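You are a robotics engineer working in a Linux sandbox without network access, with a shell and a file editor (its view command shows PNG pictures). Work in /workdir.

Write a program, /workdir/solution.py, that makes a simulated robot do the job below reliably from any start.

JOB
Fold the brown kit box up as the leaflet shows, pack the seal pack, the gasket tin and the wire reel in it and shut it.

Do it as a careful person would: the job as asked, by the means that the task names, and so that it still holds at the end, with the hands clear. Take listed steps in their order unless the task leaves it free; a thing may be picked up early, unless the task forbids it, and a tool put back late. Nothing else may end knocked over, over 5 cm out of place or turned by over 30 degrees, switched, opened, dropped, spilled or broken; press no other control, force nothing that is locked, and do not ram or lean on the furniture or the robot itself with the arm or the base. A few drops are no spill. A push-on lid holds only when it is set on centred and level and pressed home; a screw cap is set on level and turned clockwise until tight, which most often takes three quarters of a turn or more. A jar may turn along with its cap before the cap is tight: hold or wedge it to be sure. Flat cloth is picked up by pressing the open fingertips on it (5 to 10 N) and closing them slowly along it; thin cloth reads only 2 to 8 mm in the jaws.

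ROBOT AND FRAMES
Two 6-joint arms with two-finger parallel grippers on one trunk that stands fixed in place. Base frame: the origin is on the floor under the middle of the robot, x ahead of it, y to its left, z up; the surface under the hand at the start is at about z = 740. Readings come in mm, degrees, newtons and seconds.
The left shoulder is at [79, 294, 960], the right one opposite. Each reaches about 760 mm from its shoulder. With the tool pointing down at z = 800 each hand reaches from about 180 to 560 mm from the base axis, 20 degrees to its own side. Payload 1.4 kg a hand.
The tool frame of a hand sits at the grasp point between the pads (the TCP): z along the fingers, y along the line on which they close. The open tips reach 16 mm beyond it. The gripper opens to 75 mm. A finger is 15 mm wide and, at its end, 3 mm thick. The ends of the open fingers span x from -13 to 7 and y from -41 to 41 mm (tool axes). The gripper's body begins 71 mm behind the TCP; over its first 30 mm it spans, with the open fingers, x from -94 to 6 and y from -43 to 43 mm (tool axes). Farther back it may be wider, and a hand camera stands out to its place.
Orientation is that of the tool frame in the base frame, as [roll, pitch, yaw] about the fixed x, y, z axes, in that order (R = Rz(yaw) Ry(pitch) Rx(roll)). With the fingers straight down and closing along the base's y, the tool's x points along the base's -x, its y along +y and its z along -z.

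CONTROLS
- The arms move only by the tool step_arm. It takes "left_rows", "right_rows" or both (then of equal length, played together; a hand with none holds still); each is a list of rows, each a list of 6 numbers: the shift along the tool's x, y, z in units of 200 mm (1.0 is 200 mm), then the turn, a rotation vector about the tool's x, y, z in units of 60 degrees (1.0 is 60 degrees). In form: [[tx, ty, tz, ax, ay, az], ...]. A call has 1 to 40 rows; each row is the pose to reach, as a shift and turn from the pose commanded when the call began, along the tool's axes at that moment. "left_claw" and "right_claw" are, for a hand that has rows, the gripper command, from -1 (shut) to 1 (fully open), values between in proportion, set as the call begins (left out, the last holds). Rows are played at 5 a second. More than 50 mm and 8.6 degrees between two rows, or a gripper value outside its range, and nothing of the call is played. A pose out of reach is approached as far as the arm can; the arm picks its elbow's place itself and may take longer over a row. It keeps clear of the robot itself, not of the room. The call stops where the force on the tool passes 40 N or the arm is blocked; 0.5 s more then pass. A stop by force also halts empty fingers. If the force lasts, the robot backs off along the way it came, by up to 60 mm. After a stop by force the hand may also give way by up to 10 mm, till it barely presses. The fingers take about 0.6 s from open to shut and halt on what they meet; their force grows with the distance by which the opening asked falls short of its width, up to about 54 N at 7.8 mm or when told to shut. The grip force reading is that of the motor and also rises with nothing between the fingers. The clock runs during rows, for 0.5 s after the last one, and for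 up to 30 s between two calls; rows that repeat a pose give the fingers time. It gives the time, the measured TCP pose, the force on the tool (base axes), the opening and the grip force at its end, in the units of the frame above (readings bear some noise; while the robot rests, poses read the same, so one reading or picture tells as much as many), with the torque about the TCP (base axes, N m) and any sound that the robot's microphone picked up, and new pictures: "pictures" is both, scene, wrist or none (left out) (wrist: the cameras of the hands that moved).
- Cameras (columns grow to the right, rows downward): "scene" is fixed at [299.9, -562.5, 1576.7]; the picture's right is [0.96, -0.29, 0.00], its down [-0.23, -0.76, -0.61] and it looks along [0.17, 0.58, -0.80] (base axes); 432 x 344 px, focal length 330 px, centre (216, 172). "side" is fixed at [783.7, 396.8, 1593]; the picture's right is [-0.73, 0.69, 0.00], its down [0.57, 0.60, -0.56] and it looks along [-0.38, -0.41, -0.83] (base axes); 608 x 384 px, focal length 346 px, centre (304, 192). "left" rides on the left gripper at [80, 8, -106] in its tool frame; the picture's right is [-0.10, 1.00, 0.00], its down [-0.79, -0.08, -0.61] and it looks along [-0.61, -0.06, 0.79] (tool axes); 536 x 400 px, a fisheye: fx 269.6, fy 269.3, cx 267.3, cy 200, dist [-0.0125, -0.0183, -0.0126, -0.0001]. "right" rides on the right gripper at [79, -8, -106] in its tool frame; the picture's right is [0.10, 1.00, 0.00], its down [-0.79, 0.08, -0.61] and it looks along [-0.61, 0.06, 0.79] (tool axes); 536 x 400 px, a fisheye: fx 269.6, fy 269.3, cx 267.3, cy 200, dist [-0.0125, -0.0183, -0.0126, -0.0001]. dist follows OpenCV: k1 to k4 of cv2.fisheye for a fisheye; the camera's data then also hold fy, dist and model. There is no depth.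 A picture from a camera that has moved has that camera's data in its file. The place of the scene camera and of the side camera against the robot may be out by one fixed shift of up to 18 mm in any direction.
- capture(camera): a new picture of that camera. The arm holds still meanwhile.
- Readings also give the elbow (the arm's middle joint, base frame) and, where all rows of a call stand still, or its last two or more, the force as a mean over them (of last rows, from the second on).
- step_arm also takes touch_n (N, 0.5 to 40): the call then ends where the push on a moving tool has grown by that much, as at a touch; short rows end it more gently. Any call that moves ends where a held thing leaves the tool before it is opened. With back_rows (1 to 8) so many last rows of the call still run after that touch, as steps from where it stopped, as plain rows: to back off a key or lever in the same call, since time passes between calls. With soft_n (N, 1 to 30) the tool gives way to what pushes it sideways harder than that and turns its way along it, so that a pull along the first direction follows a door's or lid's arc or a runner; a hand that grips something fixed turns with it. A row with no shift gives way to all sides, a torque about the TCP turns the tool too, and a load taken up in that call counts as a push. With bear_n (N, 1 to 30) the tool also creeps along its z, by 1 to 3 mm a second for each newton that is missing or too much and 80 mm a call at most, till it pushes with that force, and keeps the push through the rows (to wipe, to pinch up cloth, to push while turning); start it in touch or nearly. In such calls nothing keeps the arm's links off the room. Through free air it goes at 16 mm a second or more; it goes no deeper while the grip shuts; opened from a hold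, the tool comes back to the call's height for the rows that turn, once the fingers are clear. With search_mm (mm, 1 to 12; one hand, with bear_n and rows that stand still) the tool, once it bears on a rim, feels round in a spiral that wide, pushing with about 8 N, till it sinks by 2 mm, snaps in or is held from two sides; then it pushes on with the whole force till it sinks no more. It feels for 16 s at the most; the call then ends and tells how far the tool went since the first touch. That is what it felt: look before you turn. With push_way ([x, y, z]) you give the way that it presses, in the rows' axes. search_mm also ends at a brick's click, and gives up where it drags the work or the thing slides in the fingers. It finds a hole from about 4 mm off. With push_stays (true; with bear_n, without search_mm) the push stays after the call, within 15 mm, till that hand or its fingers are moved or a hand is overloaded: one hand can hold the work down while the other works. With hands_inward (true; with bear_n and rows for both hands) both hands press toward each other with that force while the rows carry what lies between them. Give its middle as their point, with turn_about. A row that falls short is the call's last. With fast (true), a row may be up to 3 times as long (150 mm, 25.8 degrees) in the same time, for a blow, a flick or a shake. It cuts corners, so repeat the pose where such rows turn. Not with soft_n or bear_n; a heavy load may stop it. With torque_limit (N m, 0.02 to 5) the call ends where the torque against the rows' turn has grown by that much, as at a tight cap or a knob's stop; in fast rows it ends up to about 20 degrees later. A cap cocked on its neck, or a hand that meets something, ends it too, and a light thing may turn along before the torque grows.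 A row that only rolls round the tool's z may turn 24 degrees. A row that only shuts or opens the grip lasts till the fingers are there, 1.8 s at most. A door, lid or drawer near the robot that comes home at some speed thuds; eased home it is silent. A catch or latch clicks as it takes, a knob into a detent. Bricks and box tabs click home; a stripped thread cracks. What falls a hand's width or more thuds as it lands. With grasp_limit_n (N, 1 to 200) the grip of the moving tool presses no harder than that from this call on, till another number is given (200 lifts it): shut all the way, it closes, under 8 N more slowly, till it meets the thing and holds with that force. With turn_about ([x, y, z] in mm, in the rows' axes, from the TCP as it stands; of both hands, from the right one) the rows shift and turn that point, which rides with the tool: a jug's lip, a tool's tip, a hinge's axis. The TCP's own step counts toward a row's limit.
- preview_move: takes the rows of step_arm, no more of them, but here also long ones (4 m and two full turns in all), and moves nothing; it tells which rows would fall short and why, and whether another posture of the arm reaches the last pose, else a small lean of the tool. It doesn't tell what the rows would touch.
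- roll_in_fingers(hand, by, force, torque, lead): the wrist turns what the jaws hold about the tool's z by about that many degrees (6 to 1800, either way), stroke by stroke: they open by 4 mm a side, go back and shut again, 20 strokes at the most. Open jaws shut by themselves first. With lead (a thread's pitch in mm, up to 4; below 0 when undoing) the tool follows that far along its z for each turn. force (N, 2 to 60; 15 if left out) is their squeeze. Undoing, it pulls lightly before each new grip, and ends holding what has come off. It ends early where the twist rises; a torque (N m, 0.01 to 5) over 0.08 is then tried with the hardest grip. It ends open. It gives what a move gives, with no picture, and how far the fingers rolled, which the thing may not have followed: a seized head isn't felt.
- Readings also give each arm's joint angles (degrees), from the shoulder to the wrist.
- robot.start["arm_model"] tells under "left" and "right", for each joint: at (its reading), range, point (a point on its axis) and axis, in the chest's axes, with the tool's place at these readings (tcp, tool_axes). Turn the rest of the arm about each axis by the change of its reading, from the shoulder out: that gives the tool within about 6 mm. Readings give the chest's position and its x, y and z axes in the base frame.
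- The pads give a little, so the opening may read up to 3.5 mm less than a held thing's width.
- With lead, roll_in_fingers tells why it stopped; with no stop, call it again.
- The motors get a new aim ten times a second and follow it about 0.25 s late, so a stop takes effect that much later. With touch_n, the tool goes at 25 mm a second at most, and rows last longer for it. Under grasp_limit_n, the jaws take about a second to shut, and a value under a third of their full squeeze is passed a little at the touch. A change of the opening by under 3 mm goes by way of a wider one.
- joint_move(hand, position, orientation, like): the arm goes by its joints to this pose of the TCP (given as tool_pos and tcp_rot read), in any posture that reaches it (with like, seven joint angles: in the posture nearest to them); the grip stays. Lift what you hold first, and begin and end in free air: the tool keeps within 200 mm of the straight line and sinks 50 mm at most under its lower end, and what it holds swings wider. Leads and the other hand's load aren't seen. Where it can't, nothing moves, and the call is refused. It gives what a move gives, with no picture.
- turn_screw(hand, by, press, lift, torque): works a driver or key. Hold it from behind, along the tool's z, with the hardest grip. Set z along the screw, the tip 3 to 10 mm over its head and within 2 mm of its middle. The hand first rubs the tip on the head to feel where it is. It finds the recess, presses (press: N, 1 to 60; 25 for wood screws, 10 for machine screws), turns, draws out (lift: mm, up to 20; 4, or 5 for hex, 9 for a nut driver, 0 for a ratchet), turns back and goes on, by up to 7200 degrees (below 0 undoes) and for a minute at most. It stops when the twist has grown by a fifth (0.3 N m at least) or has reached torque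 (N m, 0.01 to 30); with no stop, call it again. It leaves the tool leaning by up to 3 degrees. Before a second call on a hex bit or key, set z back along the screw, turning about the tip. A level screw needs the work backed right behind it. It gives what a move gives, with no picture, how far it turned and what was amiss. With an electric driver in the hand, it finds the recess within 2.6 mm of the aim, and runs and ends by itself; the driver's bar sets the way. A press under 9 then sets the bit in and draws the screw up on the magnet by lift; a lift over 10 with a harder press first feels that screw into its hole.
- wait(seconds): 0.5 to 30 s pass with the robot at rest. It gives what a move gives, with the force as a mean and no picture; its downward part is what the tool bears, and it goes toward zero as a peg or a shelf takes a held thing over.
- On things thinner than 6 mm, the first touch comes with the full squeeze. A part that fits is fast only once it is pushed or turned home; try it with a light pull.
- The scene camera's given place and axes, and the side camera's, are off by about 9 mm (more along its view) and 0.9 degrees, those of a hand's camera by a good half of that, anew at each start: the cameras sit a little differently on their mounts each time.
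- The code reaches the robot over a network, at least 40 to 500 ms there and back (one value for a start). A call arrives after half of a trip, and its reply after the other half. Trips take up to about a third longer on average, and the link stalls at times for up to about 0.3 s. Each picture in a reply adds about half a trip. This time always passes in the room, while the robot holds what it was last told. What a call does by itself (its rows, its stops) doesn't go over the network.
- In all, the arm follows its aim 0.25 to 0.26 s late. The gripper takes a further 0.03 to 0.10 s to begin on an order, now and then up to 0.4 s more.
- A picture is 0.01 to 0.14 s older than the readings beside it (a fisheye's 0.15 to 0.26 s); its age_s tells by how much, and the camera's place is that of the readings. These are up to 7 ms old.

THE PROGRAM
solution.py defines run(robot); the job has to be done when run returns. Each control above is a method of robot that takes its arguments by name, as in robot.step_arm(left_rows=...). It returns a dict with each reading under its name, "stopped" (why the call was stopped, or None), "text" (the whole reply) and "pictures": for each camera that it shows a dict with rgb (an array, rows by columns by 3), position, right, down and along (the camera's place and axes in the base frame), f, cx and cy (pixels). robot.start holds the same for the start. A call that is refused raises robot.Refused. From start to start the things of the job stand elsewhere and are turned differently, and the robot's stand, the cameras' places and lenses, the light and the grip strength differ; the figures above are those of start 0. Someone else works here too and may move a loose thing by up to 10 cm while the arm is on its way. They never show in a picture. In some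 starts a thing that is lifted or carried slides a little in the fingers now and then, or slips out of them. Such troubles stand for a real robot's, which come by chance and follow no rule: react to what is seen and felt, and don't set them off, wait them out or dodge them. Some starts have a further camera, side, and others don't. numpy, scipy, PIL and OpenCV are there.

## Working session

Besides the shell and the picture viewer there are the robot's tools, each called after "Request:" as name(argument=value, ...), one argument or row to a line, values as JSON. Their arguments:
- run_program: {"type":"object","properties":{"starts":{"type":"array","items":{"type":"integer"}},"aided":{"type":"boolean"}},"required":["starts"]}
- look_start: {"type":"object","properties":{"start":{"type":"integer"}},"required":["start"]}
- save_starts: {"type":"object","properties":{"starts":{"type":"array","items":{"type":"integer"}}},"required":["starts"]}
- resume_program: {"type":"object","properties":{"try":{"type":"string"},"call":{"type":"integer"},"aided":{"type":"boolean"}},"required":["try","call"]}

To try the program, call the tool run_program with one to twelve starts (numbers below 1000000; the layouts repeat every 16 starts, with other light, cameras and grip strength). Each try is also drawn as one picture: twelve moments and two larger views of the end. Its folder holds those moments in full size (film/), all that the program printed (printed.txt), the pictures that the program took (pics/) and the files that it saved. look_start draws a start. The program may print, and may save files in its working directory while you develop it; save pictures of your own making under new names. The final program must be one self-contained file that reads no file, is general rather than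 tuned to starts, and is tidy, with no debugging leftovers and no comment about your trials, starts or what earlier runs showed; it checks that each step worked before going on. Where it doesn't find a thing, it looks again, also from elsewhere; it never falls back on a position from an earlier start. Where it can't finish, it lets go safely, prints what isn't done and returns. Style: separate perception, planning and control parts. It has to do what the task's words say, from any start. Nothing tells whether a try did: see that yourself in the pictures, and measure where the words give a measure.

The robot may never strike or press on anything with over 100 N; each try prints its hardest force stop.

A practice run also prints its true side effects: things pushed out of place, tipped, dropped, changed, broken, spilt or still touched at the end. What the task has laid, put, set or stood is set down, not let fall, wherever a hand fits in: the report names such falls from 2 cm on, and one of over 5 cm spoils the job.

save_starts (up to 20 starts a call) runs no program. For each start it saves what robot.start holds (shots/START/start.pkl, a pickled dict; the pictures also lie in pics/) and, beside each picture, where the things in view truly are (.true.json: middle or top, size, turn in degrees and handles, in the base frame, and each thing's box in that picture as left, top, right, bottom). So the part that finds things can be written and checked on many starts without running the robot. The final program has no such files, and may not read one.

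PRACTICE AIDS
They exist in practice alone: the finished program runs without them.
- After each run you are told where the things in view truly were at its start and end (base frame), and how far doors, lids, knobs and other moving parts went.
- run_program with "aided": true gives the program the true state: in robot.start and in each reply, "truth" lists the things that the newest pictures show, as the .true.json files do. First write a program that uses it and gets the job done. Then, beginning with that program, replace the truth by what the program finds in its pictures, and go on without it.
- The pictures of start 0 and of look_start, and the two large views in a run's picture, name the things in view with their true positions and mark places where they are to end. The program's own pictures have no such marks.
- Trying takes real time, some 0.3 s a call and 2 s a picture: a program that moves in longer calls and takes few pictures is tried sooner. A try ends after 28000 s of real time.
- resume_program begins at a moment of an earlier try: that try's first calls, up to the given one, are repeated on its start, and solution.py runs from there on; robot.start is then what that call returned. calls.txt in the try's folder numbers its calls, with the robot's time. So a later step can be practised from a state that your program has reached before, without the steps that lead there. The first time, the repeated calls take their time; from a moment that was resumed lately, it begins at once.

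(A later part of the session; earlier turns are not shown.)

```bash
cd /workdir && for s in 0 2 3 5 11 12; do echo "--- $s"; sed -n '/== 6/,/== 8/p' runs/060_start$s/dev.txt | cut -c1-210; done
```

```text
--- 0
== 6 raise the front wall call 223 real 884
[237] t621 n2 q0.83 at 476,30,-3.7 err -8.1,2.3,0.3 FW=6/6
[257] t664 n2 q0.75 at 476,30,-3.8 err -7.1,1.5,0.2 FW=53/54 WT=26/33 IW=12/2
== 7 lock the inner wall call 257 real 998
  T0 [261] lock_front FW92 WT63 IW10 nFE105 nS83 fS83 d [0. 0. 0.] z0 L [-2. 79. 49.] w46 F[3. 5. 6.] R [-20. -39.   1.] w0 F[-0. -0. 20.]
  T1 [263] lock_front FW92 WT62 IW18 nFE106 nS83 fS83 d [0. 0. 0.] z0 L [-1. 75. 58.] w46 F[-2.  4. 12.] R [-20. -39.   1.] w0 F[-0. -0. 20.]
  T2 [265] squeeze FW89 WT79 IW9 nFE95 nS87 fS87 d [ 0.  0. -1.] z0 L [ 2. 74. 54.] w0 F[-2.  0.  8.] R [-20. -39.   1.] w0 F[-0. -1. 20.]
  T3 [267] squeeze FW89 WT79 IW9 nFE95 nS87 fS87 d [ 0.  0. -1.] z0 L [ 2. 74. 54.] w0 F[-2.  0. 10.] R [-20. -39.   1.] w0 F[ 0.  0. 20.]
  T4 [269] squeeze FW89 WT79 IW9 nFE95 nS87 fS87 d [ 0.  0. -1.] z0 L [ 2. 74. 54.] w0 F[-2.  1. 10.] R [-20. -39.   1.] w0 F[-0. -0. 20.]
  T5 [271] lock_front FW91 WT86 IW9 nFE97 nS89 fS89 d [ 0.  0. -1.] z0 L [ 1. 73. 50.] w0 F[-1. -1. 19.] R [-20. -39.   0.] w0 F[ 0. -1. 20.]
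  T6 [273] lock_front FW91 WT99 IW10 nFE94 nS91 fS91 d [ 0.  0. -1.] z0 L [ 0. 74. 46.] w0 F[-1.  1. 28.] R [-20. -39.   0.] w0 F[ 1.  0. 19.]
  # 275 ['stopped in row 7 (left hand): the arm was blocked (hand on something outside); the commanded pose is now the m']
  MISHAP ('stopped in row 7 (left hand): the arm was blocked (hand on something outside); the commanded pose is now the measured one',) ['play:1482', 'follow:1410', 'follow:2228', 'lock_front:1800']
  T7 [275] lock_front FW89 WT79 IW8 nFE90 nS88 fS88 d [0. 0. 0.] z1 L [-0. 72. 56.] w0 F[1. 0. 3.] R [-17. -32.   8.] w0 F[-0. -0. -1.]
  anchor left [15.4  1.9] [4.  0.7] False
  anchor right [6.4 2.5] [3.6 0.5] False
[288] t734 n4 q0.76 at 476,28,-3.4 err -7.4,1.2,-0.4 FW=54/54 WT=43/56 IW=21/7 nS=79/80 nFE=57/86 fS=80/80 fFE=103/86
  # 298 ['heard: click, click']
[305] t800 n2 q0.85 at 478,28,-3.5 err -6.4,1.0,-0.5 FW=89/90 WT=54/80 IW=95/99 nS=87/89 nFE=84/90 fS=89/89 fFE=83/90
== 8 raise the back wall call 305 real 1205
--- 2
== 6 raise the front wall call 228 real 875
[242] t576 n2 q0.84 at 418,17,-4.8 err -1.0,-11.1,-2.8 FW=6/7
[260] t615 n2 q0.77 at 418,17,-4.9 err -0.8,-11.5,-2.9 FW=52/52 WT=31/36 IW=15/7
== 7 lock the inner wall call 260 real 982
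  T0 [263] lock_front FW91 WT53 IW34 nFE99 nS83 fS83 d [0. 0. 0.] z0 L [-2. 76. 47.] w46 F[1. 2. 4.] R [-24. -40.   0.] w0 F[ 1.  0. 20.]
  T1 [265] lock_front FW88 WT69 IW58 nFE90 nS87 fS87 d [0. 0. 0.] z0 L [ 0. 60. 23.] w46 F[-0.  0.  3.] R [-24. -40.   0.] w0 F[ 0.  2. 19.]
  T2 [267] squeeze FW90 WT63 IW117 nFE90 nS88 fS88 d [-1.  0.  0.] z0 L [ 0. 78. 18.] w9 F[ 2. -1. -1.] R [-24. -40.   0.] w0 F[-1.  0. 19.]
  T3 [269] squeeze FW90 WT63 IW117 nFE90 nS88 fS88 d [-1.  0.  0.] z0 L [ 0. 78. 18.] w9 F[ 1. -0. -1.] R [-24. -40.   0.] w0 F[ 0.  0. 19.]
  T4 [271] squeeze FW90 WT62 IW117 nFE90 nS88 fS88 d [-1.  0.  0.] z0 L [ 0. 78. 18.] w9 F[ 1. -1. -2.] R [-24. -40.   0.] w0 F[ 1.  0. 19.]
  T5 [273] lock_front FW90 WT62 IW117 nFE90 nS88 fS88 d [-1.  0.  0.] z0 L [ 0. 79. 17.] w9 F[ 0. -0. 11.] R [-24. -40.   0.] w0 F[-0.  0. 19.]
  T6 [275] lock_front FW90 WT63 IW117 nFE90 nS88 fS88 d [-1.  0.  0.] z0 L [ 0. 79. 17.] w9 F[-0.  1. 19.] R [-24. -40.   0.] w0 F[ 0.  0. 18.]
  T7 [277] lock_front FW90 WT64 IW115 nFE90 nS88 fS88 d [-1.  0.  0.] z0 L [ 0. 80.  7.] w9 F[-1.  0. 20.] R [-24. -40.   0.] w0 F[ 1.  0. 20.]
  T8 [279] lock_front FW89 WT55 IW104 nFE90 nS88 fS88 d [-1.  0.  0.] z0 L [ 1. 74. 11.] w30 F[-0. -2. -1.] R [-24. -39.   0.] w0 F[ 0. -1. 20.]
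  T9 [281] lock_front FW53 WT37 IW69 nFE85 nS81 fS83 d [ 0. -1.  0.] z0 L [-2. 77. 76.] w30 F[ 0. -0. -0.] R [-24. -40.   0.] w0 F[ 0. -1. 21.]
[290] t674 n4 q0.73 at 418,16,-4.9 err -0.5,-11.4,-2.9 FW=52/53 WT=3/37 IW=101/69 nS=80/81 nFE=64/85 fS=79/80 fFE=105/85
  # 300 ['stopped in row 5 (left hand): the arm was blocked (hand on something outside); the commanded pose is now the m']
  MISHAP ('stopped in row 5 (left hand): the arm was blocked (hand on something outside); the commanded pose is now the measured one',) ['play:1482', 'follow:1410', 'lock_front:1800', 'g:2245']
  anchor right [11.9  3. ] [3.1 0.7] False
  anchor left [10.7  1.4] [3.4 0.7] False
[312] t736 n4 q0.72 at 414,17,-4.4 err -0.6,-11.4,-2.4 FW=52/53 WT=4/37 IW=101/69 nS=80/81 nFE=56/85 fS=79/80 fFE=100/85
[332] t797 n4 q0.73 at 415,17,-4.5 err -0.8,-11.4,-2.5 FW=52/53 WT=1/37 IW=103/69 nS=80/81 nFE=64/85 fS=79/80 fFE=81/85
('FAILED', Failed('it did not work in 3 tries'))
== end 7 call 332 clock 797 real 1265
--- 3
== 6 raise the front wall call 220 real 831
[234] t578 n2 q0.88 at 425,14,-0.7 err -6.2,-7.1,-0.7 FW=5/7
[253] t618 n2 q0.84 at 425,13,-0.8 err -5.3,-6.8,-0.8 FW=52/52 WT=29/36 IW=12/5
== 7 lock the inner wall call 253 real 939
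  T0 [257] lock_front FW92 WT48 IW40 nFE99 nS82 fS82 d [0. 0. 0.] z0 L [-2. 78. 47.] w46 F[-1.  4.  5.] R [-23. -41.  -2.] w0 F[ 1.  1. 21.]
  T1 [259] lock_front FW91 WT40 IW67 nFE96 nS83 fS83 d [0. 0. 0.] z0 L [-2. 68. 47.] w46 F[-1.  3. 11.] R [-23. -41.  -2.] w0 F[ 1.  1. 19.]
  T2 [261] squeeze FW90 WT68 IW111 nFE90 nS88 fS88 d [0. 0. 0.] z0 L [-1. 79. 26.] w9 F[-2.  1. -0.] R [-23. -41.  -2.] w0 F[ 1.  1. 18.]
  T3 [263] squeeze FW90 WT68 IW112 nFE90 nS88 fS88 d [0. 0. 0.] z0 L [-1. 79. 26.] w9 F[-1. -0.  1.] R [-23. -41.  -2.] w0 F[ 1. -0. 19.]
  T4 [265] squeeze FW90 WT68 IW112 nFE90 nS88 fS88 d [0. 0. 0.] z0 L [-1. 79. 26.] w9 F[0. 1. 1.] R [-23. -41.  -2.] w0 F[ 1.  0. 19.]
  T5 [267] lock_front FW90 WT68 IW112 nFE90 nS88 fS88 d [0. 0. 0.] z0 L [-1. 79. 25.] w9 F[-1. -0. 13.] R [-23. -41.  -2.] w0 F[ 0.  1. 18.]
  T6 [269] lock_front FW90 WT68 IW112 nFE90 nS88 fS88 d [0. 0. 0.] z0 L [-1. 80. 24.] w9 F[-1.  1. 22.] R [-23. -41.  -2.] w0 F[ 1.  0. 18.]
  T7 [271] lock_front FW90 WT68 IW112 nFE90 nS88 fS88 d [0. 0. 0.] z0 L [-3. 80. 22.] w9 F[-1.  2. 28.] R [-23. -41.  -2.] w0 F[ 1.  1. 18.]
  T8 [273] lock_front FW89 WT58 IW102 nFE90 nS88 fS88 d [0. 0. 0.] z0 L [-4. 75. 10.] w30 F[ 0. -2. -2.] R [-23. -41.  -2.] w0 F[ 1. -0. 19.]
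  T9 [275] lock_front FW53 WT38 IW66 nFE86 nS80 fS80 d [0. 0. 0.] z0 L [-3. 76. 76.] w30 F[-0.  1. -1.] R [-23. -41.  -2.] w0 F[-1. -0. 20.]
[284] t679 n4 q0.81 at 426,13,-0.9 err -4.5,-7.4,-0.9 FW=52/53 WT=1/38 IW=104/66 nS=79/80 nFE=87/86 fS=80/80 fFE=75/86
  GAP 299 left [73.8 11.3]
  GAP 299 right [67.1 16.3]
  GAP 302 left [87.  11.6]
  GAP 302 right [47.4 16.3]
[304] t746 n4 q0.85 at 424,14,-0.7 err -6.0,-6.0,-0.7 FW=54/53 WT=6/38 IW=102/66 nS=80/80 nFE=80/86 fS=80/80 fFE=89/86
  GAP 305 right [89.9 16.1]
  GAP 305 left [94.5 11.4]
  GAP 319 left [74.2 11. ]
  GAP 319 right [66.1 16.5]
  GAP 322 left [88.4 11.8]
  GAP 322 right [48.3 16.1]
[324] t808 n4 q0.80 at 424,14,-0.7 err -6.4,-5.9,-0.7 FW=43/41 WT=10/37 IW=93/65 nS=80/80 nFE=51/86 fS=80/80 fFE=101/86
('FAILED', Failed('it did not work in 3 tries'))
== end 7 call 324 clock 808 real 1248
--- 5
== 6 raise the front wall call 224 real 871
[238] t625 n2 q0.84 at 462,23,-3.5 err -1.4,-6.8,-1.5 FW=6/7
[257] t669 n2 q0.79 at 462,22,-3.7 err -1.1,-7.8,-1.7 FW=52/53 WT=28/37 IW=12/2
== 7 lock the inner wall call 257 real 983
  T0 [261] lock_front FW91 WT68 IW15 nFE104 nS85 fS85 d [0. 0. 0.] z0 L [-2. 77. 45.] w46 F[0. 2. 5.] R [-23. -40.  -2.] w0 F[-1. -1. 20.]
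  T1 [263] lock_front FW91 WT57 IW40 nFE100 nS85 fS85 d [0. 0. 0.] z0 L [-1. 70. 49.] w46 F[-2.  3. 11.] R [-23. -40.  -2.] w0 F[-0. -0. 19.]
  T2 [265] squeeze FW91 WT67 IW73 nFE93 nS87 fS87 d [0. 0. 0.] z0 L [ 0. 75. 44.] w17 F[-2.  2.  8.] R [-23. -40.  -2.] w0 F[-0. -1. 20.]
  T3 [267] squeeze FW90 WT67 IW113 nFE90 nS88 fS88 d [0. 0. 0.] z0 L [ 0. 80. 44.] w8 F[-1. -0.  8.] R [-23. -40.  -2.] w0 F[-0. -0. 19.]
  T4 [269] squeeze FW90 WT66 IW113 nFE90 nS88 fS88 d [0. 0. 0.] z0 L [ 0. 79. 44.] w8 F[-2.  2.  7.] R [-23. -40.  -2.] w0 F[ 0. -1. 19.]
  T5 [271] lock_front FW90 WT66 IW113 nFE90 nS88 fS88 d [0. 0. 0.] z0 L [ 0. 80. 42.] w8 F[-2.  0. 20.] R [-23. -40.  -2.] w0 F[-0.  0. 18.]
  T6 [273] lock_front FW90 WT72 IW108 nFE90 nS88 fS88 d [0. 0. 0.] z0 L [ 1. 81. 30.] w9 F[-1.  0. 23.] R [-23. -40.  -2.] w0 F[-0.  0. 19.]
  T7 [275] lock_front FW90 WT74 IW106 nFE90 nS88 fS88 d [0. 0. 0.] z0 L [ 2. 82.  3.] w9 F[ 0.  1. 19.] R [-23. -40.  -2.] w0 F[-1.  0. 21.]
  T8 [277] lock_front FW88 WT59 IW98 nFE89 nS88 fS88 d [0. 0. 0.] z0 L [ 1. 75. 10.] w30 F[ 1. -1. -0.] R [-23. -40.  -2.] w0 F[-2. -1. 20.]
  T9 [279] lock_front FW53 WT41 IW67 nFE86 nS80 fS80 d [ 0. -1. -1.] z0 L [-2. 77. 76.] w30 F[ 1. -0.  0.] R [-23. -40.  -2.] w0 F[-1. -1. 21.]
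[288] t740 n4 q0.73 at 462,22,-3.8 err -0.7,-6.6,-0.8 FW=52/53 WT=3/41 IW=105/67 nS=79/80 nFE=72/86 fS=79/80 fFE=108/86
  # 298 ['stopped in row 6 (left hand): the arm was blocked (hand on something outside); the commanded pose is now the m']
  MISHAP ('stopped in row 6 (left hand): the arm was blocked (hand on something outside); the commanded pose is now the measured one',) ['play:1482', 'follow:1410', 'lock_front:1800', 'g:2245']
  anchor right [7.8 2.2] [2.7 0.4] False
  anchor left [11.9  1.4] [3.9 0.9] False
[310] t807 n4 q0.74 at 460,23,-3.2 err -1.0,-7.1,-1.2 FW=52/53 WT=0/41 IW=107/67 nS=79/80 nFE=72/86 fS=79/80 fFE=101/86
  # 320 ['stopped in row 6 (left hand): the arm was blocked (hand on something outside); the commanded pose is now the m']
  MISHAP ('stopped in row 6 (left hand): the arm was blocked (hand on something outside); the commanded pose is now the measured one',) ['play:1482', 'follow:1410', 'lock_front:1800', 'g:2245']
  anchor right [7.4 2.2] [4.3 0.8] False
  anchor left [13.   0.7] [3.6 0.5] False
[332] t876 n4 q0.74 at 458,22,-2.7 err -1.1,-7.1,-1.7 FW=52/53 WT=3/41 IW=105/67 nS=79/80 nFE=84/86 fS=79/80 fFE=99/86
('FAILED', Failed('it did not work in 3 tries'))
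== end 7 call 332 clock 876 real 1295
--- 11
== 6 raise the front wall call 248 real 902
[262] t612 n2 q0.82 at 413,15,0.6 err -3.3,-3.0,-1.4 FW=7/7
[280] t649 n2 q0.80 at 414,14,0.3 err -2.3,-3.9,-1.7 FW=53/54 WT=26/34 IW=10/2
== 7 lock the inner wall call 280 real 1009
  T0 [284] lock_front FW93 WT67 IW8 nFE116 nS82 fS82 d [0. 0. 0.] z0 L [-1. 78. 48.] w46 F[-1.  4.  6.] R [-20. -39.   2.] w0 F[-0. -1. 21.]
  T1 [286] lock_front FW93 WT67 IW11 nFE117 nS82 fS82 d [0. 0. 0.] z0 L [-1. 74. 59.] w46 F[-4.  7. 18.] R [-20. -39.   1.] w0 F[-0. -1. 20.]
  T2 [288] squeeze FW92 WT76 IW9 nFE116 nS86 fS86 d [0. 0. 0.] z0 L [ 2. 60. 56.] w0 F[-1. -1. 11.] R [-20. -39.   1.] w0 F[ 0.  0. 21.]
  T3 [290] squeeze FW92 WT77 IW9 nFE116 nS86 fS86 d [0. 0. 0.] z0 L [ 2. 60. 56.] w0 F[-2. -1. 10.] R [-20. -39.   1.] w0 F[ 0.  0. 21.]
  T4 [292] squeeze FW92 WT77 IW9 nFE116 nS86 fS86 d [0. 0. 0.] z0 L [ 2. 60. 56.] w0 F[-2. -1. 10.] R [-20. -39.   1.] w0 F[-0.  0. 20.]
  T5 [294] lock_front FW92 WT79 IW9 nFE117 nS87 fS87 d [0. 0. 0.] z0 L [ 2. 60. 54.] w0 F[-2. -0. 24.] R [-20. -39.   1.] w0 F[-0. -1. 20.]
  T6 [296] lock_front FW91 WT87 IW8 nFE117 nS92 fS92 d [0. 0. 0.] z0 L [-1. 62. 47.] w0 F[-2.  0. 30.] R [-20. -39.   1.] w0 F[ 1. -0. 20.]
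  # 298 ['stopped in row 5 (left hand): the arm was blocked (hand on something outside); the commanded pose is now the m']
  MISHAP ('stopped in row 5 (left hand): the arm was blocked (hand on something outside); the commanded pose is now the measured one',) ['play:1482', 'follow:1410', 'follow:2228', 'lock_front:1800']
  T7 [298] lock_front FW90 WT82 IW6 nFE108 nS87 fS87 d [-4. -2.  0.] z0 L [-3. 57. 56.] w0 F[-0. -0.  6.] R [-18. -33.   8.] w0 F[ 0.  0. -0.]
  anchor left [12.5  2. ] [3.3 0.5] False
  anchor right [7.7 2.3] [2.6 0.3] False
[311] t709 n4 q0.79 at 411,12,1.5 err -2.0,-3.2,-1.5 FW=54/54 WT=40/51 IW=14/2 nS=75/75 nFE=62/86 fS=79/80 fFE=99/86
  # 322 ['stopped in row 2 (left hand): the force on the tool passed its limit at 40 N (the readings are from after the ']
  MISHAP ('stopped in row 2 (left hand): the force on the tool passed its limit at 40 N (the readings are from after the stop); the commanded pose is now the measured one',) ['play:1482', 'follow:1410', 'lock_f
  anchor left [1.8 1.3] [1.4 0.6] False
  anchor right [8.  2.7] [2.1 0.4] False
[334] t786 n4 q0.74 at 409,22,1.7 err -1.7,-3.4,-1.3 FW=61/54 WT=-8/52 IW=97/40 nS=75/75 nFE=65/86 fS=79/80 fFE=101/86
  # 344 ['stopped in row 5 (left hand): the force on the tool passed its limit at 41 N (the readings are from after the ']
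  MISHAP ('stopped in row 5 (left hand): the force on the tool passed its limit at 41 N (the readings are from after the stop); the commanded pose is now the measured one',) ['play:1482', 'follow:1410', 'lock_f
  anchor left [13.4  1.5] [3.3 0.8] False
  anchor right [8.  2.6] [3.9 0.7] False
[356] t848 n4 q0.73 at 409,15,2.3 err -1.2,-2.6,-0.7 FW=59/54 WT=-8/52 IW=98/40 nS=75/75 nFE=74/86 fS=79/80 fFE=76/86
('FAILED', Failed('it did not work in 3 tries'))
== end 7 call 356 clock 848 real 1328
--- 12
== 6 raise the front wall call 184 real 741
[198] t519 n2 q0.84 at 421,33,0.0 err -7.9,-0.4,0.0 FW=6/6
[216] t559 n2 q0.81 at 421,32,-0.0 err -7.7,-1.4,-0.0 FW=51/53 WT=30/37 IW=13/2
== 7 lock the inner wall call 216 real 852
  T0 [220] lock_front FW92 WT65 IW10 nFE106 nS83 fS83 d [0. 0. 0.] z0 L [-2. 80. 48.] w46 F[2. 4. 6.] R [-22. -40.  -0.] w0 F[ 0.  0. 20.]
  T1 [222] lock_front FW92 WT57 IW31 nFE106 nS84 fS84 d [0. 0. 0.] z0 L [-1. 74. 55.] w45 F[-2.  5. 15.] R [-22. -40.  -0.] w0 F[ 0.  0. 19.]
  T2 [224] squeeze FW91 WT67 IW20 nFE103 nS85 fS85 d [0. 0. 0.] z0 L [ 2. 70. 54.] w0 F[-2.  1. 11.] R [-22. -40.  -0.] w0 F[-0. -0. 20.]
  T3 [226] squeeze FW91 WT68 IW20 nFE103 nS85 fS85 d [0. 0. 0.] z0 L [ 2. 70. 54.] w0 F[-3.  0. 11.] R [-22. -40.  -0.] w0 F[-0.  1. 19.]
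  T4 [228] squeeze FW91 WT68 IW20 nFE103 nS85 fS85 d [0. 0. 0.] z0 L [ 2. 70. 54.] w0 F[-2. -0. 10.] R [-22. -40.  -0.] w0 F[-0. -0. 19.]
  T5 [230] lock_front FW91 WT70 IW21 nFE103 nS86 fS86 d [0. 0. 0.] z0 L [ 1. 69. 52.] w0 F[-1.  1. 24.] R [-22. -40.  -0.] w0 F[ 1. -0. 18.]
  T6 [232] lock_front FW91 WT79 IW20 nFE103 nS89 fS89 d [0. 0. 0.] z0 L [-2. 71. 45.] w0 F[-2. -0. 29.] R [-22. -40.  -0.] w0 F[-0.  0. 19.]
  T7 [234] lock_front FW91 WT90 IW22 nFE99 nS92 fS92 d [0. 0. 0.] z0 L [-2. 72. 40.] w0 F[-1. -1. 34.] R [-22. -40.  -0.] w0 F[ 0.  0. 18.]
  T8 [236] lock_front FW90 WT91 IW21 nFE98 nS92 fS92 d [0. 0. 0.] z0 L [ 2. 55. 51.] w30 F[-1. -1. 12.] R [-22. -40.  -0.] w0 F[-1. -0. 20.]
  T9 [238] lock_front FW70 WT64 IW16 nFE86 nS80 fS82 d [0. 0. 0.] z0 L [-4. 78. 76.] w30 F[-2.  1. -1.] R [-22. -40.  -0.] w0 F[-0. -1. 20.]
[247] t625 n4 q0.78 at 415,28,2.1 err -8.8,0.4,0.1 FW=53/53 WT=49/51 IW=17/13 nS=80/80 nFE=66/86 fS=79/79 fFE=104/86
  # 257 ['heard: click, click']
[264] t687 n2 q0.82 at 416,30,1.9 err -7.3,-0.4,-0.1 FW=88/90 WT=72/80 IW=101/99 nS=87/89 nFE=84/90 fS=90/89 fFE=85/90
== 8 raise the back wall call 264 real 1066
```

```bash
cd /workdir && for s in 0 12; do echo "--- $s"; sed -n '/== 8/,$p' runs/060_start$s/dev.txt | cut -c1-200; done
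```

```text
--- 0
== 8 raise the back wall call 305 real 1205
[319] t843 n2 q0.79 at 473,28,-5.9 err -8.3,2.2,0.1 BW=26/26 LID=22/23 FL=-0/-1
== 9 fold the wings call 319 real 1263
[334] t891 n2 q0.81 at 473,28,-6.1 err -7.7,1.7,-0.1 BW=25/nan LID=23/22 nW=87/86
[349] t938 n2 q0.81 at 473,28,-6.5 err -7.5,2.3,-0.5 BW=25/nan LID=20/19 fW=83/83
[364] t983 n2 q0.81 at 472,29,-6.8 err -8.1,3.0,0.2 BW=25/nan LID=17/16 fW=85/86
== 10 fold the flap call 364 real 1422
[376] t1014 n2 q0.78 at 473,28,-6.8 err -7.5,2.3,0.2 BW=7/nan LID=21/20 FL=52/53 nBE=85/88
== 11 pack the items call 376 real 1507
[389] n1 seal pack [442.  56.] true [450.  56. 753.]
[402] n1 gasket tin [516.  53.] true [523.  51. 752.]
[416] n1 wire reel [479. -12.] true [486. -11. 752.]
[419] t1136 n2 q0.77 at 473,29,-6.7 err -7.3,3.5,0.3 BW=8/8 LID=21/nan nBE=84/88
== 12 shut the lid call 419 real 1628
  T8 [421] shut LID20 FL53 nW86 fW86 nS89 fS89 d [0. 0. 0.] z0 L [ 2. 88.  3.] w0 F[-1.  1. -0.] R [  -0. -301.   46.] w0 F[-0.  1.  1.]
  T9 [423] shut LID20 FL53 nW86 fW86 nS89 fS89 d [0. 0. 0.] z0 L [ 1. 90. -1.] w0 F[ 1. -0. 14.] R [  -0. -301.   46.] w0 F[-1. -0.  1.]
  T10 [425] stand_back_wall LID20 FL53 nW86 fW86 nS89 fS89 d [0. 0. 0.] z0 L [ 1. 90. -0.] w0 F[ 0. -0. 14.] R [   1. -282.   26.] w0 F[ 0. -1. -1.]
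  T11 [427] stand_back_wall BW8 LID20 FL53 nW86 fW86 fS89 d [0. 0. 0.] z0 L [ 1. 90. -0.] w0 F[ 0. -1. 14.] R [  -0. -206.   24.] w0 F[ 0. -1. -1.]
  T12 [429] stand_back_wall BW17 LID21 FL53 nW86 fW86 fS89 d [0. 0. 0.] z0 L [ 1. 90. -0.] w0 F[-1.  0. 14.] R [  -0. -201.   42.] w42 F[ 1. -0. -0.]
  T13 [431] stand_back_wall BW30 LID39 nW86 fW86 d [0. 5. 0.] z0 L [ 1. 90. -0.] w0 F[ 2. -1. 13.] R [   1. -147.   51.] w42 F[ 0. -2.  1.]
  T14 [433] stand_back_wall BW41 LID59 nW86 fW86 d [0. 5. 0.] z0 L [ 1. 90. -0.] w0 F[ 1. -1. 14.] R [   0. -116.   52.] w42 F[ 0. -2.  0.]
  T15 [435] stand_back_wall BW54 LID65 nW86 fW86 d [0. 5. 0.] z0 L [ 1. 90. -0.] w0 F[ 1. -1. 14.] R [ -0. -97.  54.] w43 F[-3. -4.  2.]
  T16 [437] stand_back_wall BW87 LID36 nW86 fW86 d [0. 5. 0.] z0 L [ 1. 90. -0.] w0 F[-0. -0. 16.] R [ -1. -75.  55.] w42 F[-2. -3.  3.]
  T17 [439] stand_back_wall BW90 LID53 nW86 fW86 d [0. 5. 0.] z0 L [ 1. 90. -0.] w0 F[ 0.  0. 14.] R [ -2. -71.  49.] w42 F[ 2. -1.  1.]
  T18 [441] stand_back_wall BW91 LID64 FL52 fW87 d [0. 5. 0.] z0 L [ 1. 90. -0.] w0 F[ 2. -0. 13.] R [ -3. -69.  47.] w42 F[-1. -1.  2.]
  T19 [443] stand_back_wall BW91 LID64 FL52 fW87 d [0. 5. 0.] z0 L [ 1. 90. -0.] w0 F[ 1. -0. 14.] R [ -3. -68.  48.] w42 F[ 0. -5.  3.]
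  T20 [446] stand_back_wall BW91 LID64 FL53 nW87 d [0. 6. 0.] z0 L [ 1. 90. -0.] w0 F[ 1.  0. 13.] R [ -3. -69.  50.] w52 F[-1. -4.  5.]
  T21 [448] stand_back_wall BW91 LID64 FL53 fW87 d [1. 5. 1.] z0 L [ 1. 90. -1.] w0 F[ 0.  0. 14.] R [ -2. -68.  50.] w62 F[-2. -4.  4.]
  T22 [450] stand_back_wall BW91 LID64 FL53 fW87 d [1. 5. 1.] z0 L [ 1. 90. -0.] w0 F[ 0. -0. 14.] R [  0. -63.  53.] w72 F[-3. -4.  4.]
  T23 [452] stand_back_wall BW91 LID64 FL53 fW87 d [1. 5. 1.] z0 L [ 1. 90. -1.] w0 F[ 1.  1. 13.] R [  1. -64.  54.] w72 F[-2. -4.  4.]
  T24 [454] tuck_flap BW91 LID65 FL52 fW87 d [1. 6. 1.] z0 L [ 2. 89.  3.] w0 F[-4.  1.  1.] R [  1. -64.  54.] w72 F[-2. -3.  3.]
  T25 [456] tuck_flap BW91 LID66 FL52 fW87 d [1. 6. 1.] z0 L [ -3. 102.   5.] w0 F[-1.  0. -0.] R [  0. -63.  54.] w72 F[-2. -2.  1.]
  T26 [458] tuck_flap BW91 LID66 FL52 fW87 d [1. 6. 1.] z0 L [ -1. 124.  57.] w0 F[ 1.  1. -1.] R [  0. -62.  53.] w72 F[-1. -2.  2.]
  T27 [460] tuck_flap BW91 LID65 FL73 fW87 d [ 1. 10.  0.] z0 L [-2. 92. 60.] w0 F[-1.  2. -1.] R [  0. -57.  55.] w72 F[ 2. -3.  3.]
  T28 [462] tuck_flap BW91 LID62 FL106 fW87 d [ 2. 12.  0.] z0 L [-1. 72. 58.] w0 F[-2.  4. -1.] R [  1. -56.  56.] w72 F[-2. -6.  6.]
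  T29 [464] tuck_flap BW91 LID62 FL109 fW87 d [ 2. 13.  0.] z0 L [-1. 70. 57.] w0 F[-2.  4. -4.] R [  1. -58.  56.] w72 F[-2. -6.  9.]
  T30 [466] tuck_flap BW91 LID67 FL110 fW87 d [ 2. 13.  0.] z0 L [-2. 72. 56.] w0 F[ 0.  4. -4.] R [  0. -58.  54.] w72 F[-2. -6. 14.]
  T31 [468] tuck_flap BW91 LID74 FL107 fW87 d [ 2. 13.  0.] z0 L [-1. 78. 54.] w0 F[-2.  2. -5.] R [  1. -57.  51.] w72 F[-2. -5. 16.]
  T32 [470] tuck_flap BW91 LID74 FL102 fW87 d [ 2. 14.  1.] z0 L [-1. 86. 54.] w0 F[ 4. -3.  0.] R [  1. -57.  53.] w72 F[-1. -3. 14.]
  T33 [472] tuck_flap BW91 LID85 FL46 fW88 d [ 2. 17.  1.] z0 L [  0. 106.  87.] w0 F[-4.  1. -0.] R [  1. -56.  44.] w72 F[-0. -1.  9.]
  T34 [474] tuck_flap BW91 LID86 FL40 fW88 d [ 2. 17.  1.] z0 L [  0. 106.  88.] w0 F[-1.  0.  0.] R [  1. -56.  45.] w72 F[-1. -3. 11.]
  T35 [476] tuck_flap BW91 LID85 FL40 fW88 d [ 2. 17.  1.] z0 L [  0. 106.  88.] w0 F[-1.  0. -0.] R [  2. -54.  47.] w72 F[-2. -2.  3.]
  T36 [478] tuck_flap BW85 LID73 FL57 nW88 d [ 2. 17.  1.] z0 L [  0. 106.  88.] w0 F[-1.  1.  0.] R [ -1. -59.  67.] w72 F[-0.  0.  0.]
  T37 [480] tuck_flap BW85 LID73 FL58 fW88 d [ 2. 17.  1.] z0 L [  1. 106.  88.] w0 F[1. 0. 0.] R [ -1. -86. 127.] w72 F[-1.  1. -1.]
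[488] t1221 n4 q0.69 at 476,45,-5.7 err -6.4,2.0,0.3 BW=49/51 LID=52/50 FL=54/58 nBE=84/89
== end 13 call 488 clock 1221 real 1776
--- 12
== 8 raise the back wall call 264 real 1066
[278] t730 n2 q0.73 at 415,31,1.5 err -9.2,0.4,-0.5 BW=29/29 LID=23/24 FL=-2/-1
== 9 fold the wings call 278 real 1114
[293] t776 n2 q0.71 at 415,32,1.3 err -7.5,-1.4,-0.7 BW=27/nan LID=25/23 nBE=84/88 nW=84/86
[308] t825 n2 q0.72 at 415,32,1.2 err -8.2,-0.6,-0.8 BW=27/nan LID=23/20 nBE=83/88 fW=82/81
[323] t871 n2 q0.71 at 415,32,1.0 err -8.0,-0.6,-0.0 BW=26/nan LID=22/19 nBE=83/88 fW=84/85
== 10 fold the flap call 323 real 1278
[335] t902 n2 q0.73 at 415,33,0.9 err -8.3,-0.2,-0.1 BW=7/nan LID=22/nan FL=52/53 nBE=83/88
== 11 pack the items call 335 real 1315
[350] n1 seal pack [399.  58.] true [408.  59. 753.]
[364] n1 gasket tin [461.  65.] true [469.  66. 752.]
[378] n1 wire reel [430.  -4.] true [438.  -4. 752.]
[381] t1021 n2 q0.73 at 415,34,1.1 err -7.4,1.2,0.1 BW=6/7 LID=22/nan nBE=82/88
== 12 shut the lid call 381 real 1497
  T10 [383] shut LID21 FL53 nW86 fW85 nS89 fS89 d [0. 0. 0.] z0 L [ 1. 89.  3.] w0 F[-0. -1.  1.] R [  -1. -300.   48.] w0 F[-0. -1. -0.]
  T11 [385] shut LID21 FL53 nW86 fW85 nS89 fS89 d [0. 0. 0.] z0 L [ 1. 91. -0.] w0 F[ 1. -1. 13.] R [  -1. -300.   48.] w0 F[-1.  0. -0.]
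  T12 [387] stand_back_wall LID21 FL53 nW86 fW85 nS89 fS89 d [0. 0. 0.] z0 L [ 1. 91. -0.] w0 F[-1. -1. 13.] R [  -0. -282.   28.] w0 F[-1.  1.  1.]
  T13 [389] stand_back_wall BW7 LID21 FL53 nW86 fW85 fS89 d [0. 0. 0.] z0 L [ 1. 91. -0.] w0 F[ 0. -1. 14.] R [   1. -205.   22.] w0 F[ 2. -1. -2.]
  T14 [391] stand_back_wall BW17 LID22 FL53 nW86 fW85 fS89 d [0. 0. 0.] z0 L [ 1. 91. -0.] w0 F[ 0.  0. 14.] R [  -1. -200.   44.] w42 F[ 1. -0. -1.]
  T15 [393] stand_back_wall BW30 LID37 nW86 fW85 d [0. 5. 0.] z0 L [ 1. 91. -0.] w0 F[-1.  1. 13.] R [  -1. -145.   46.] w42 F[ 0. -1. -0.]
  T16 [395] stand_back_wall BW43 LID54 nW86 fW85 d [0. 5. 0.] z0 L [ 1. 91. -0.] w0 F[ 1. -0. 13.] R [  -1. -117.   51.] w42 F[-0. -1. -1.]
  T17 [397] stand_back_wall BW56 LID64 nW86 fW85 d [0. 5. 0.] z0 L [ 1. 91. -0.] w0 F[ 0.  0. 14.] R [ -1. -95.  54.] w42 F[ 1. -2.  0.]
  T18 [399] stand_back_wall BW86 LID36 nW86 fW85 d [0. 5. 0.] z0 L [ 1. 91. -0.] w0 F[ 0. -0. 13.] R [ -1. -75.  55.] w42 F[-0. -2.  0.]
  T19 [401] stand_back_wall BW90 LID50 nW86 fW86 d [0. 5. 0.] z0 L [ 1. 91. -0.] w0 F[ 0. -0. 14.] R [ -3. -69.  50.] w42 F[ 0. -3.  2.]
  T20 [403] stand_back_wall BW90 LID63 FL53 fW87 d [0. 5. 0.] z0 L [ 1. 91. -0.] w0 F[ 0.  0. 14.] R [ -3. -68.  47.] w42 F[-0. -3.  1.]
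  T21 [405] stand_back_wall BW90 LID65 FL53 fW87 d [0. 5. 0.] z0 L [ 1. 91. -0.] w0 F[-0. -0. 14.] R [ -3. -66.  48.] w42 F[ 0. -4.  1.]
  T22 [408] stand_back_wall BW90 LID65 FL53 fW87 d [0. 5. 0.] z0 L [ 1. 91. -0.] w0 F[ 0. -0. 13.] R [ -3. -67.  50.] w52 F[ 1. -5.  4.]
  T23 [410] stand_back_wall BW90 LID65 FL53 fW87 d [0. 5. 0.] z0 L [ 1. 91. -0.] w0 F[-0. -0. 13.] R [ -3. -66.  50.] w62 F[-0. -6.  4.]
  T24 [412] stand_back_wall BW90 LID65 FL53 fW87 d [1. 5. 0.] z0 L [ 1. 91. -0.] w0 F[-1. -1. 14.] R [ -1. -64.  52.] w72 F[-2. -5.  4.]
  T25 [414] stand_back_wall BW90 LID65 FL53 fW87 d [1. 5. 0.] z0 L [ 1. 91. -0.] w0 F[ 0.  2. 13.] R [ -1. -64.  52.] w72 F[-2. -5.  3.]
  T26 [416] tuck_flap BW90 LID65 FL52 fW87 d [1. 5. 0.] z1 L [ 2. 90.  3.] w0 F[1. 1. 1.] R [ -1. -64.  53.] w72 F[-1. -4.  4.]
  T27 [418] tuck_flap BW90 LID66 FL52 fW87 d [ 0. 10.  0.] z0 L [ -1. 102.   8.] w0 F[ 0. -0.  0.] R [ -1. -60.  53.] w72 F[-1. -2.  1.]
  T28 [420] tuck_flap BW90 LID66 FL52 fW87 d [ 0. 10.  0.] z0 L [ -2. 124.  59.] w0 F[ 1.  0. -0.] R [ -1. -59.  53.] w72 F[-1. -1.  1.]
  T29 [422] tuck_flap BW90 LID63 FL80 fW87 d [ 0. 14.  0.] z0 L [-2. 91. 59.] w0 F[-1.  3. -1.] R [ -1. -56.  55.] w72 F[-1. -4.  5.]
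  T30 [424] tuck_flap BW90 LID61 FL110 fW87 d [ 0. 15.  0.] z0 L [-2. 72. 59.] w0 F[ 1.  3. -2.] R [ -1. -55.  56.] w72 F[ 0. -4.  6.]
  T31 [426] tuck_flap BW90 LID62 FL113 fW87 d [ 0. 16.  0.] z0 L [-2. 71. 59.] w0 F[ 0.  3. -3.] R [ -1. -56.  55.] w72 F[-2. -6. 10.]
  T32 [428] tuck_flap BW90 LID64 FL112 fW87 d [ 0. 16.  0.] z0 L [-2. 73. 58.] w0 F[ 0.  5. -2.] R [ -2. -56.  55.] w72 F[-1. -6. 14.]
  T33 [430] tuck_flap BW87 LID89 FL90 fW88 d [ 0. 16.  0.] z0 L [-2. 84. 55.] w0 F[-1.  6. -3.] R [ -1. -57.  43.] w72 F[ 0. -3. 11.]
  T34 [432] tuck_flap BW89 LID93 FL86 fW88 d [ 0. 15.  0.] z0 L [ 1. 87. 67.] w0 F[ 3. -0. -0.] R [ -1. -57.  38.] w72 F[ 1. -2.  9.]
  T35 [434] tuck_flap BW89 LID93 FL86 fW88 d [ 0. 15.  0.] z0 L [ -2. 104.  85.] w0 F[0. 0. 0.] R [ -1. -57.  38.] w72 F[ 0. -1.  9.]
  T36 [436] tuck_flap BW89 LID93 FL87 fW88 d [ 0. 15.  0.] z0 L [ -2. 104.  85.] w0 F[1. 0. 0.] R [ -1. -57.  40.] w72 F[-0. -2. 10.]
  T37 [438] tuck_flap BW88 LID95 FL85 fW88 d [ 0. 16.  0.] z0 L [ -2. 104.  85.] w0 F[ 0. -0.  0.] R [ -0. -53.  43.] w72 F[-2. -1.  0.]
  T38 [440] tuck_flap BW88 LID95 FL85 fW88 d [ 0. 16.  0.] z0 L [ -2. 104.  85.] w0 F[-0.  1. -0.] R [ -2. -58.  69.] w72 F[-1.  0. -1.]
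  T39 [442] tuck_flap BW88 LID95 FL85 fW88 d [ 0. 16.  0.] z0 L [ -2. 104.  85.] w0 F[ 0. -0.  0.] R [ -1. -86. 128.] w72 F[2. 2. 0.]
[447] t1097 n2 q0.66 at 415,47,0.5 err -7.4,-1.8,-0.5 BW=91/88 LID=85/95 FL=73/85 nBE=83/91 fBE=86/91 fW=84/88
== end 13 call 447 clock 1097 real 1617
```

```bash
cd /workdir && cat dev/lib.py | head -60
```

```text
import glob
for f in sorted(glob.glob('/workdir/src/*.py'))+['/workdir/dev/rig.py']: exec(compile(open(f).read(),f,'exec'))
def start(i): return pickle.load(open(f'/workdir/shots/{i}/start.pkl','rb'))
KIN={h:Kinematics(start(12),h) for h in HANDS}; BOX=table_pose(430,20,0)
RT=Router(KIN)
def arm(h,T,w,B,q=None):
    k=KIN[h]; P=Push(B@T,B.R@T.force,T.point); q=k.joints_for(P,q); qc=q+k.strain(q,P); sp=hand_spheres(w)
    return q,RT.body(h,q,sp),RT.body(h,qc,sp)
def apart(L,R,B=BOX,wl=0,wr=0):
    a=arm('left',L,wl,B); b=arm('right',R,wr,B); return round(RT.apart(a[1],b[1])),round(RT.apart(a[2],b[2]))
def room(h,T,w,B,ang=None,fingers=False):
    q,b,bc=arm(h,T,w,B); RT.blocks=[]
    if ang is not None: RT.avoid_box(Box(dict(ang,x=B.p[0],y=B.p[1],yaw=to_rotvec(B.R)[2])))
    sp=hand_spheres(w); keep=np.r_[(sp[:,2]<-50)|fingers,np.ones(10,bool)]
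    stand=(distance_to_block(bc[0],*RT.STAND)-bc[1]).min()
    return round(RT.room((b[0][keep],b[1][keep]))),round(stand),round((B@T).gap(KIN[h].chain(q)[0])[1])
import json
def truth(i):
    T={}
    for f in glob.glob(f'/workdir/shots/{i}/**/*.true.json',recursive=True):
        d=json.load(open(f)); d=d if isinstance(d,list) else d['things']
        for t in d: T[t['name']]=t
    return T
def show(ims,cols,name='a'):
    from PIL import Image
    ims=[Image.fromarray(np.clip(i if i.ndim==3 else np.dstack([i]*3),0,255).astype(np.uint8)) for i in ims]
    W=max(i.width for i in ims); H=max(i.height for i in ims); M=Image.new('RGB',(W*cols,H*((len(ims)+cols-1)//cols)))
    for k,im in enumerate(ims): M.paste(im,(k%cols*W,k//cols*H))
    M.save(f'/workdir/v/{name}.png')
def log(run): return pickle.load(open(glob.glob(f'/workdir/runs/{run}_*/log.pkl')[0],'rb'))
def draw(cam,box,eye=None,reach=3):
    im=np.clip(cam.rgb,0,255).astype(np.uint8).copy(); c=Contour(cam,box,eye or cam.pose); o=c.offsets(cam,reach)
    for p,a,k in zip(c.pixels,c.contrast!=0,o):
        cv2.circle(im,(int(round(p[0]*4)),int(round(p[1]*4))),4,((0,80,255) if a else (0,200,0)) if abs(k)<1.6 else (255,0,0),-1,cv2.LINE_AA,2)
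    return im
def cardim(cam): return np.dstack([(cam.card+1)*127]*2+[np.where(cam.clear>0,(cam.card+1)*127,120)])
def rd(run,name='log'): return loads(open(f'/workdir/runs/{run}/{name}.pkl','rb').read())
def cam_of(e,eyes=None):
    if eyes: return eyes.develop(e['shot'])
    c=Camera(e['shot'].picture,e['pose'],e['white'],e['tint']); ce,ra=e['shot'].robot; k=np.linalg.norm(ce-c.pose.p,axis=1)>ra+25; c.robot=ce[k],ra[k]; return c
def true_to_mine(run):
    eyes=rd(run,'state_b'); L=rd(run); e,b,m=_cal(eyes.arms.kinematics,eyes.groups); return eyes,L,b.pose@Box(L[-1]['box']).pose.inverse()
def ins_cams(run,cache={}):
    if run not in cache: cache[run]=rd(run),rd(run,'ins')
    L,I=cache[run]; return [(i,[cam_of(L[k]) for k in i['shots']],L[i['shots'][-1]]['call']) for i in I]
```

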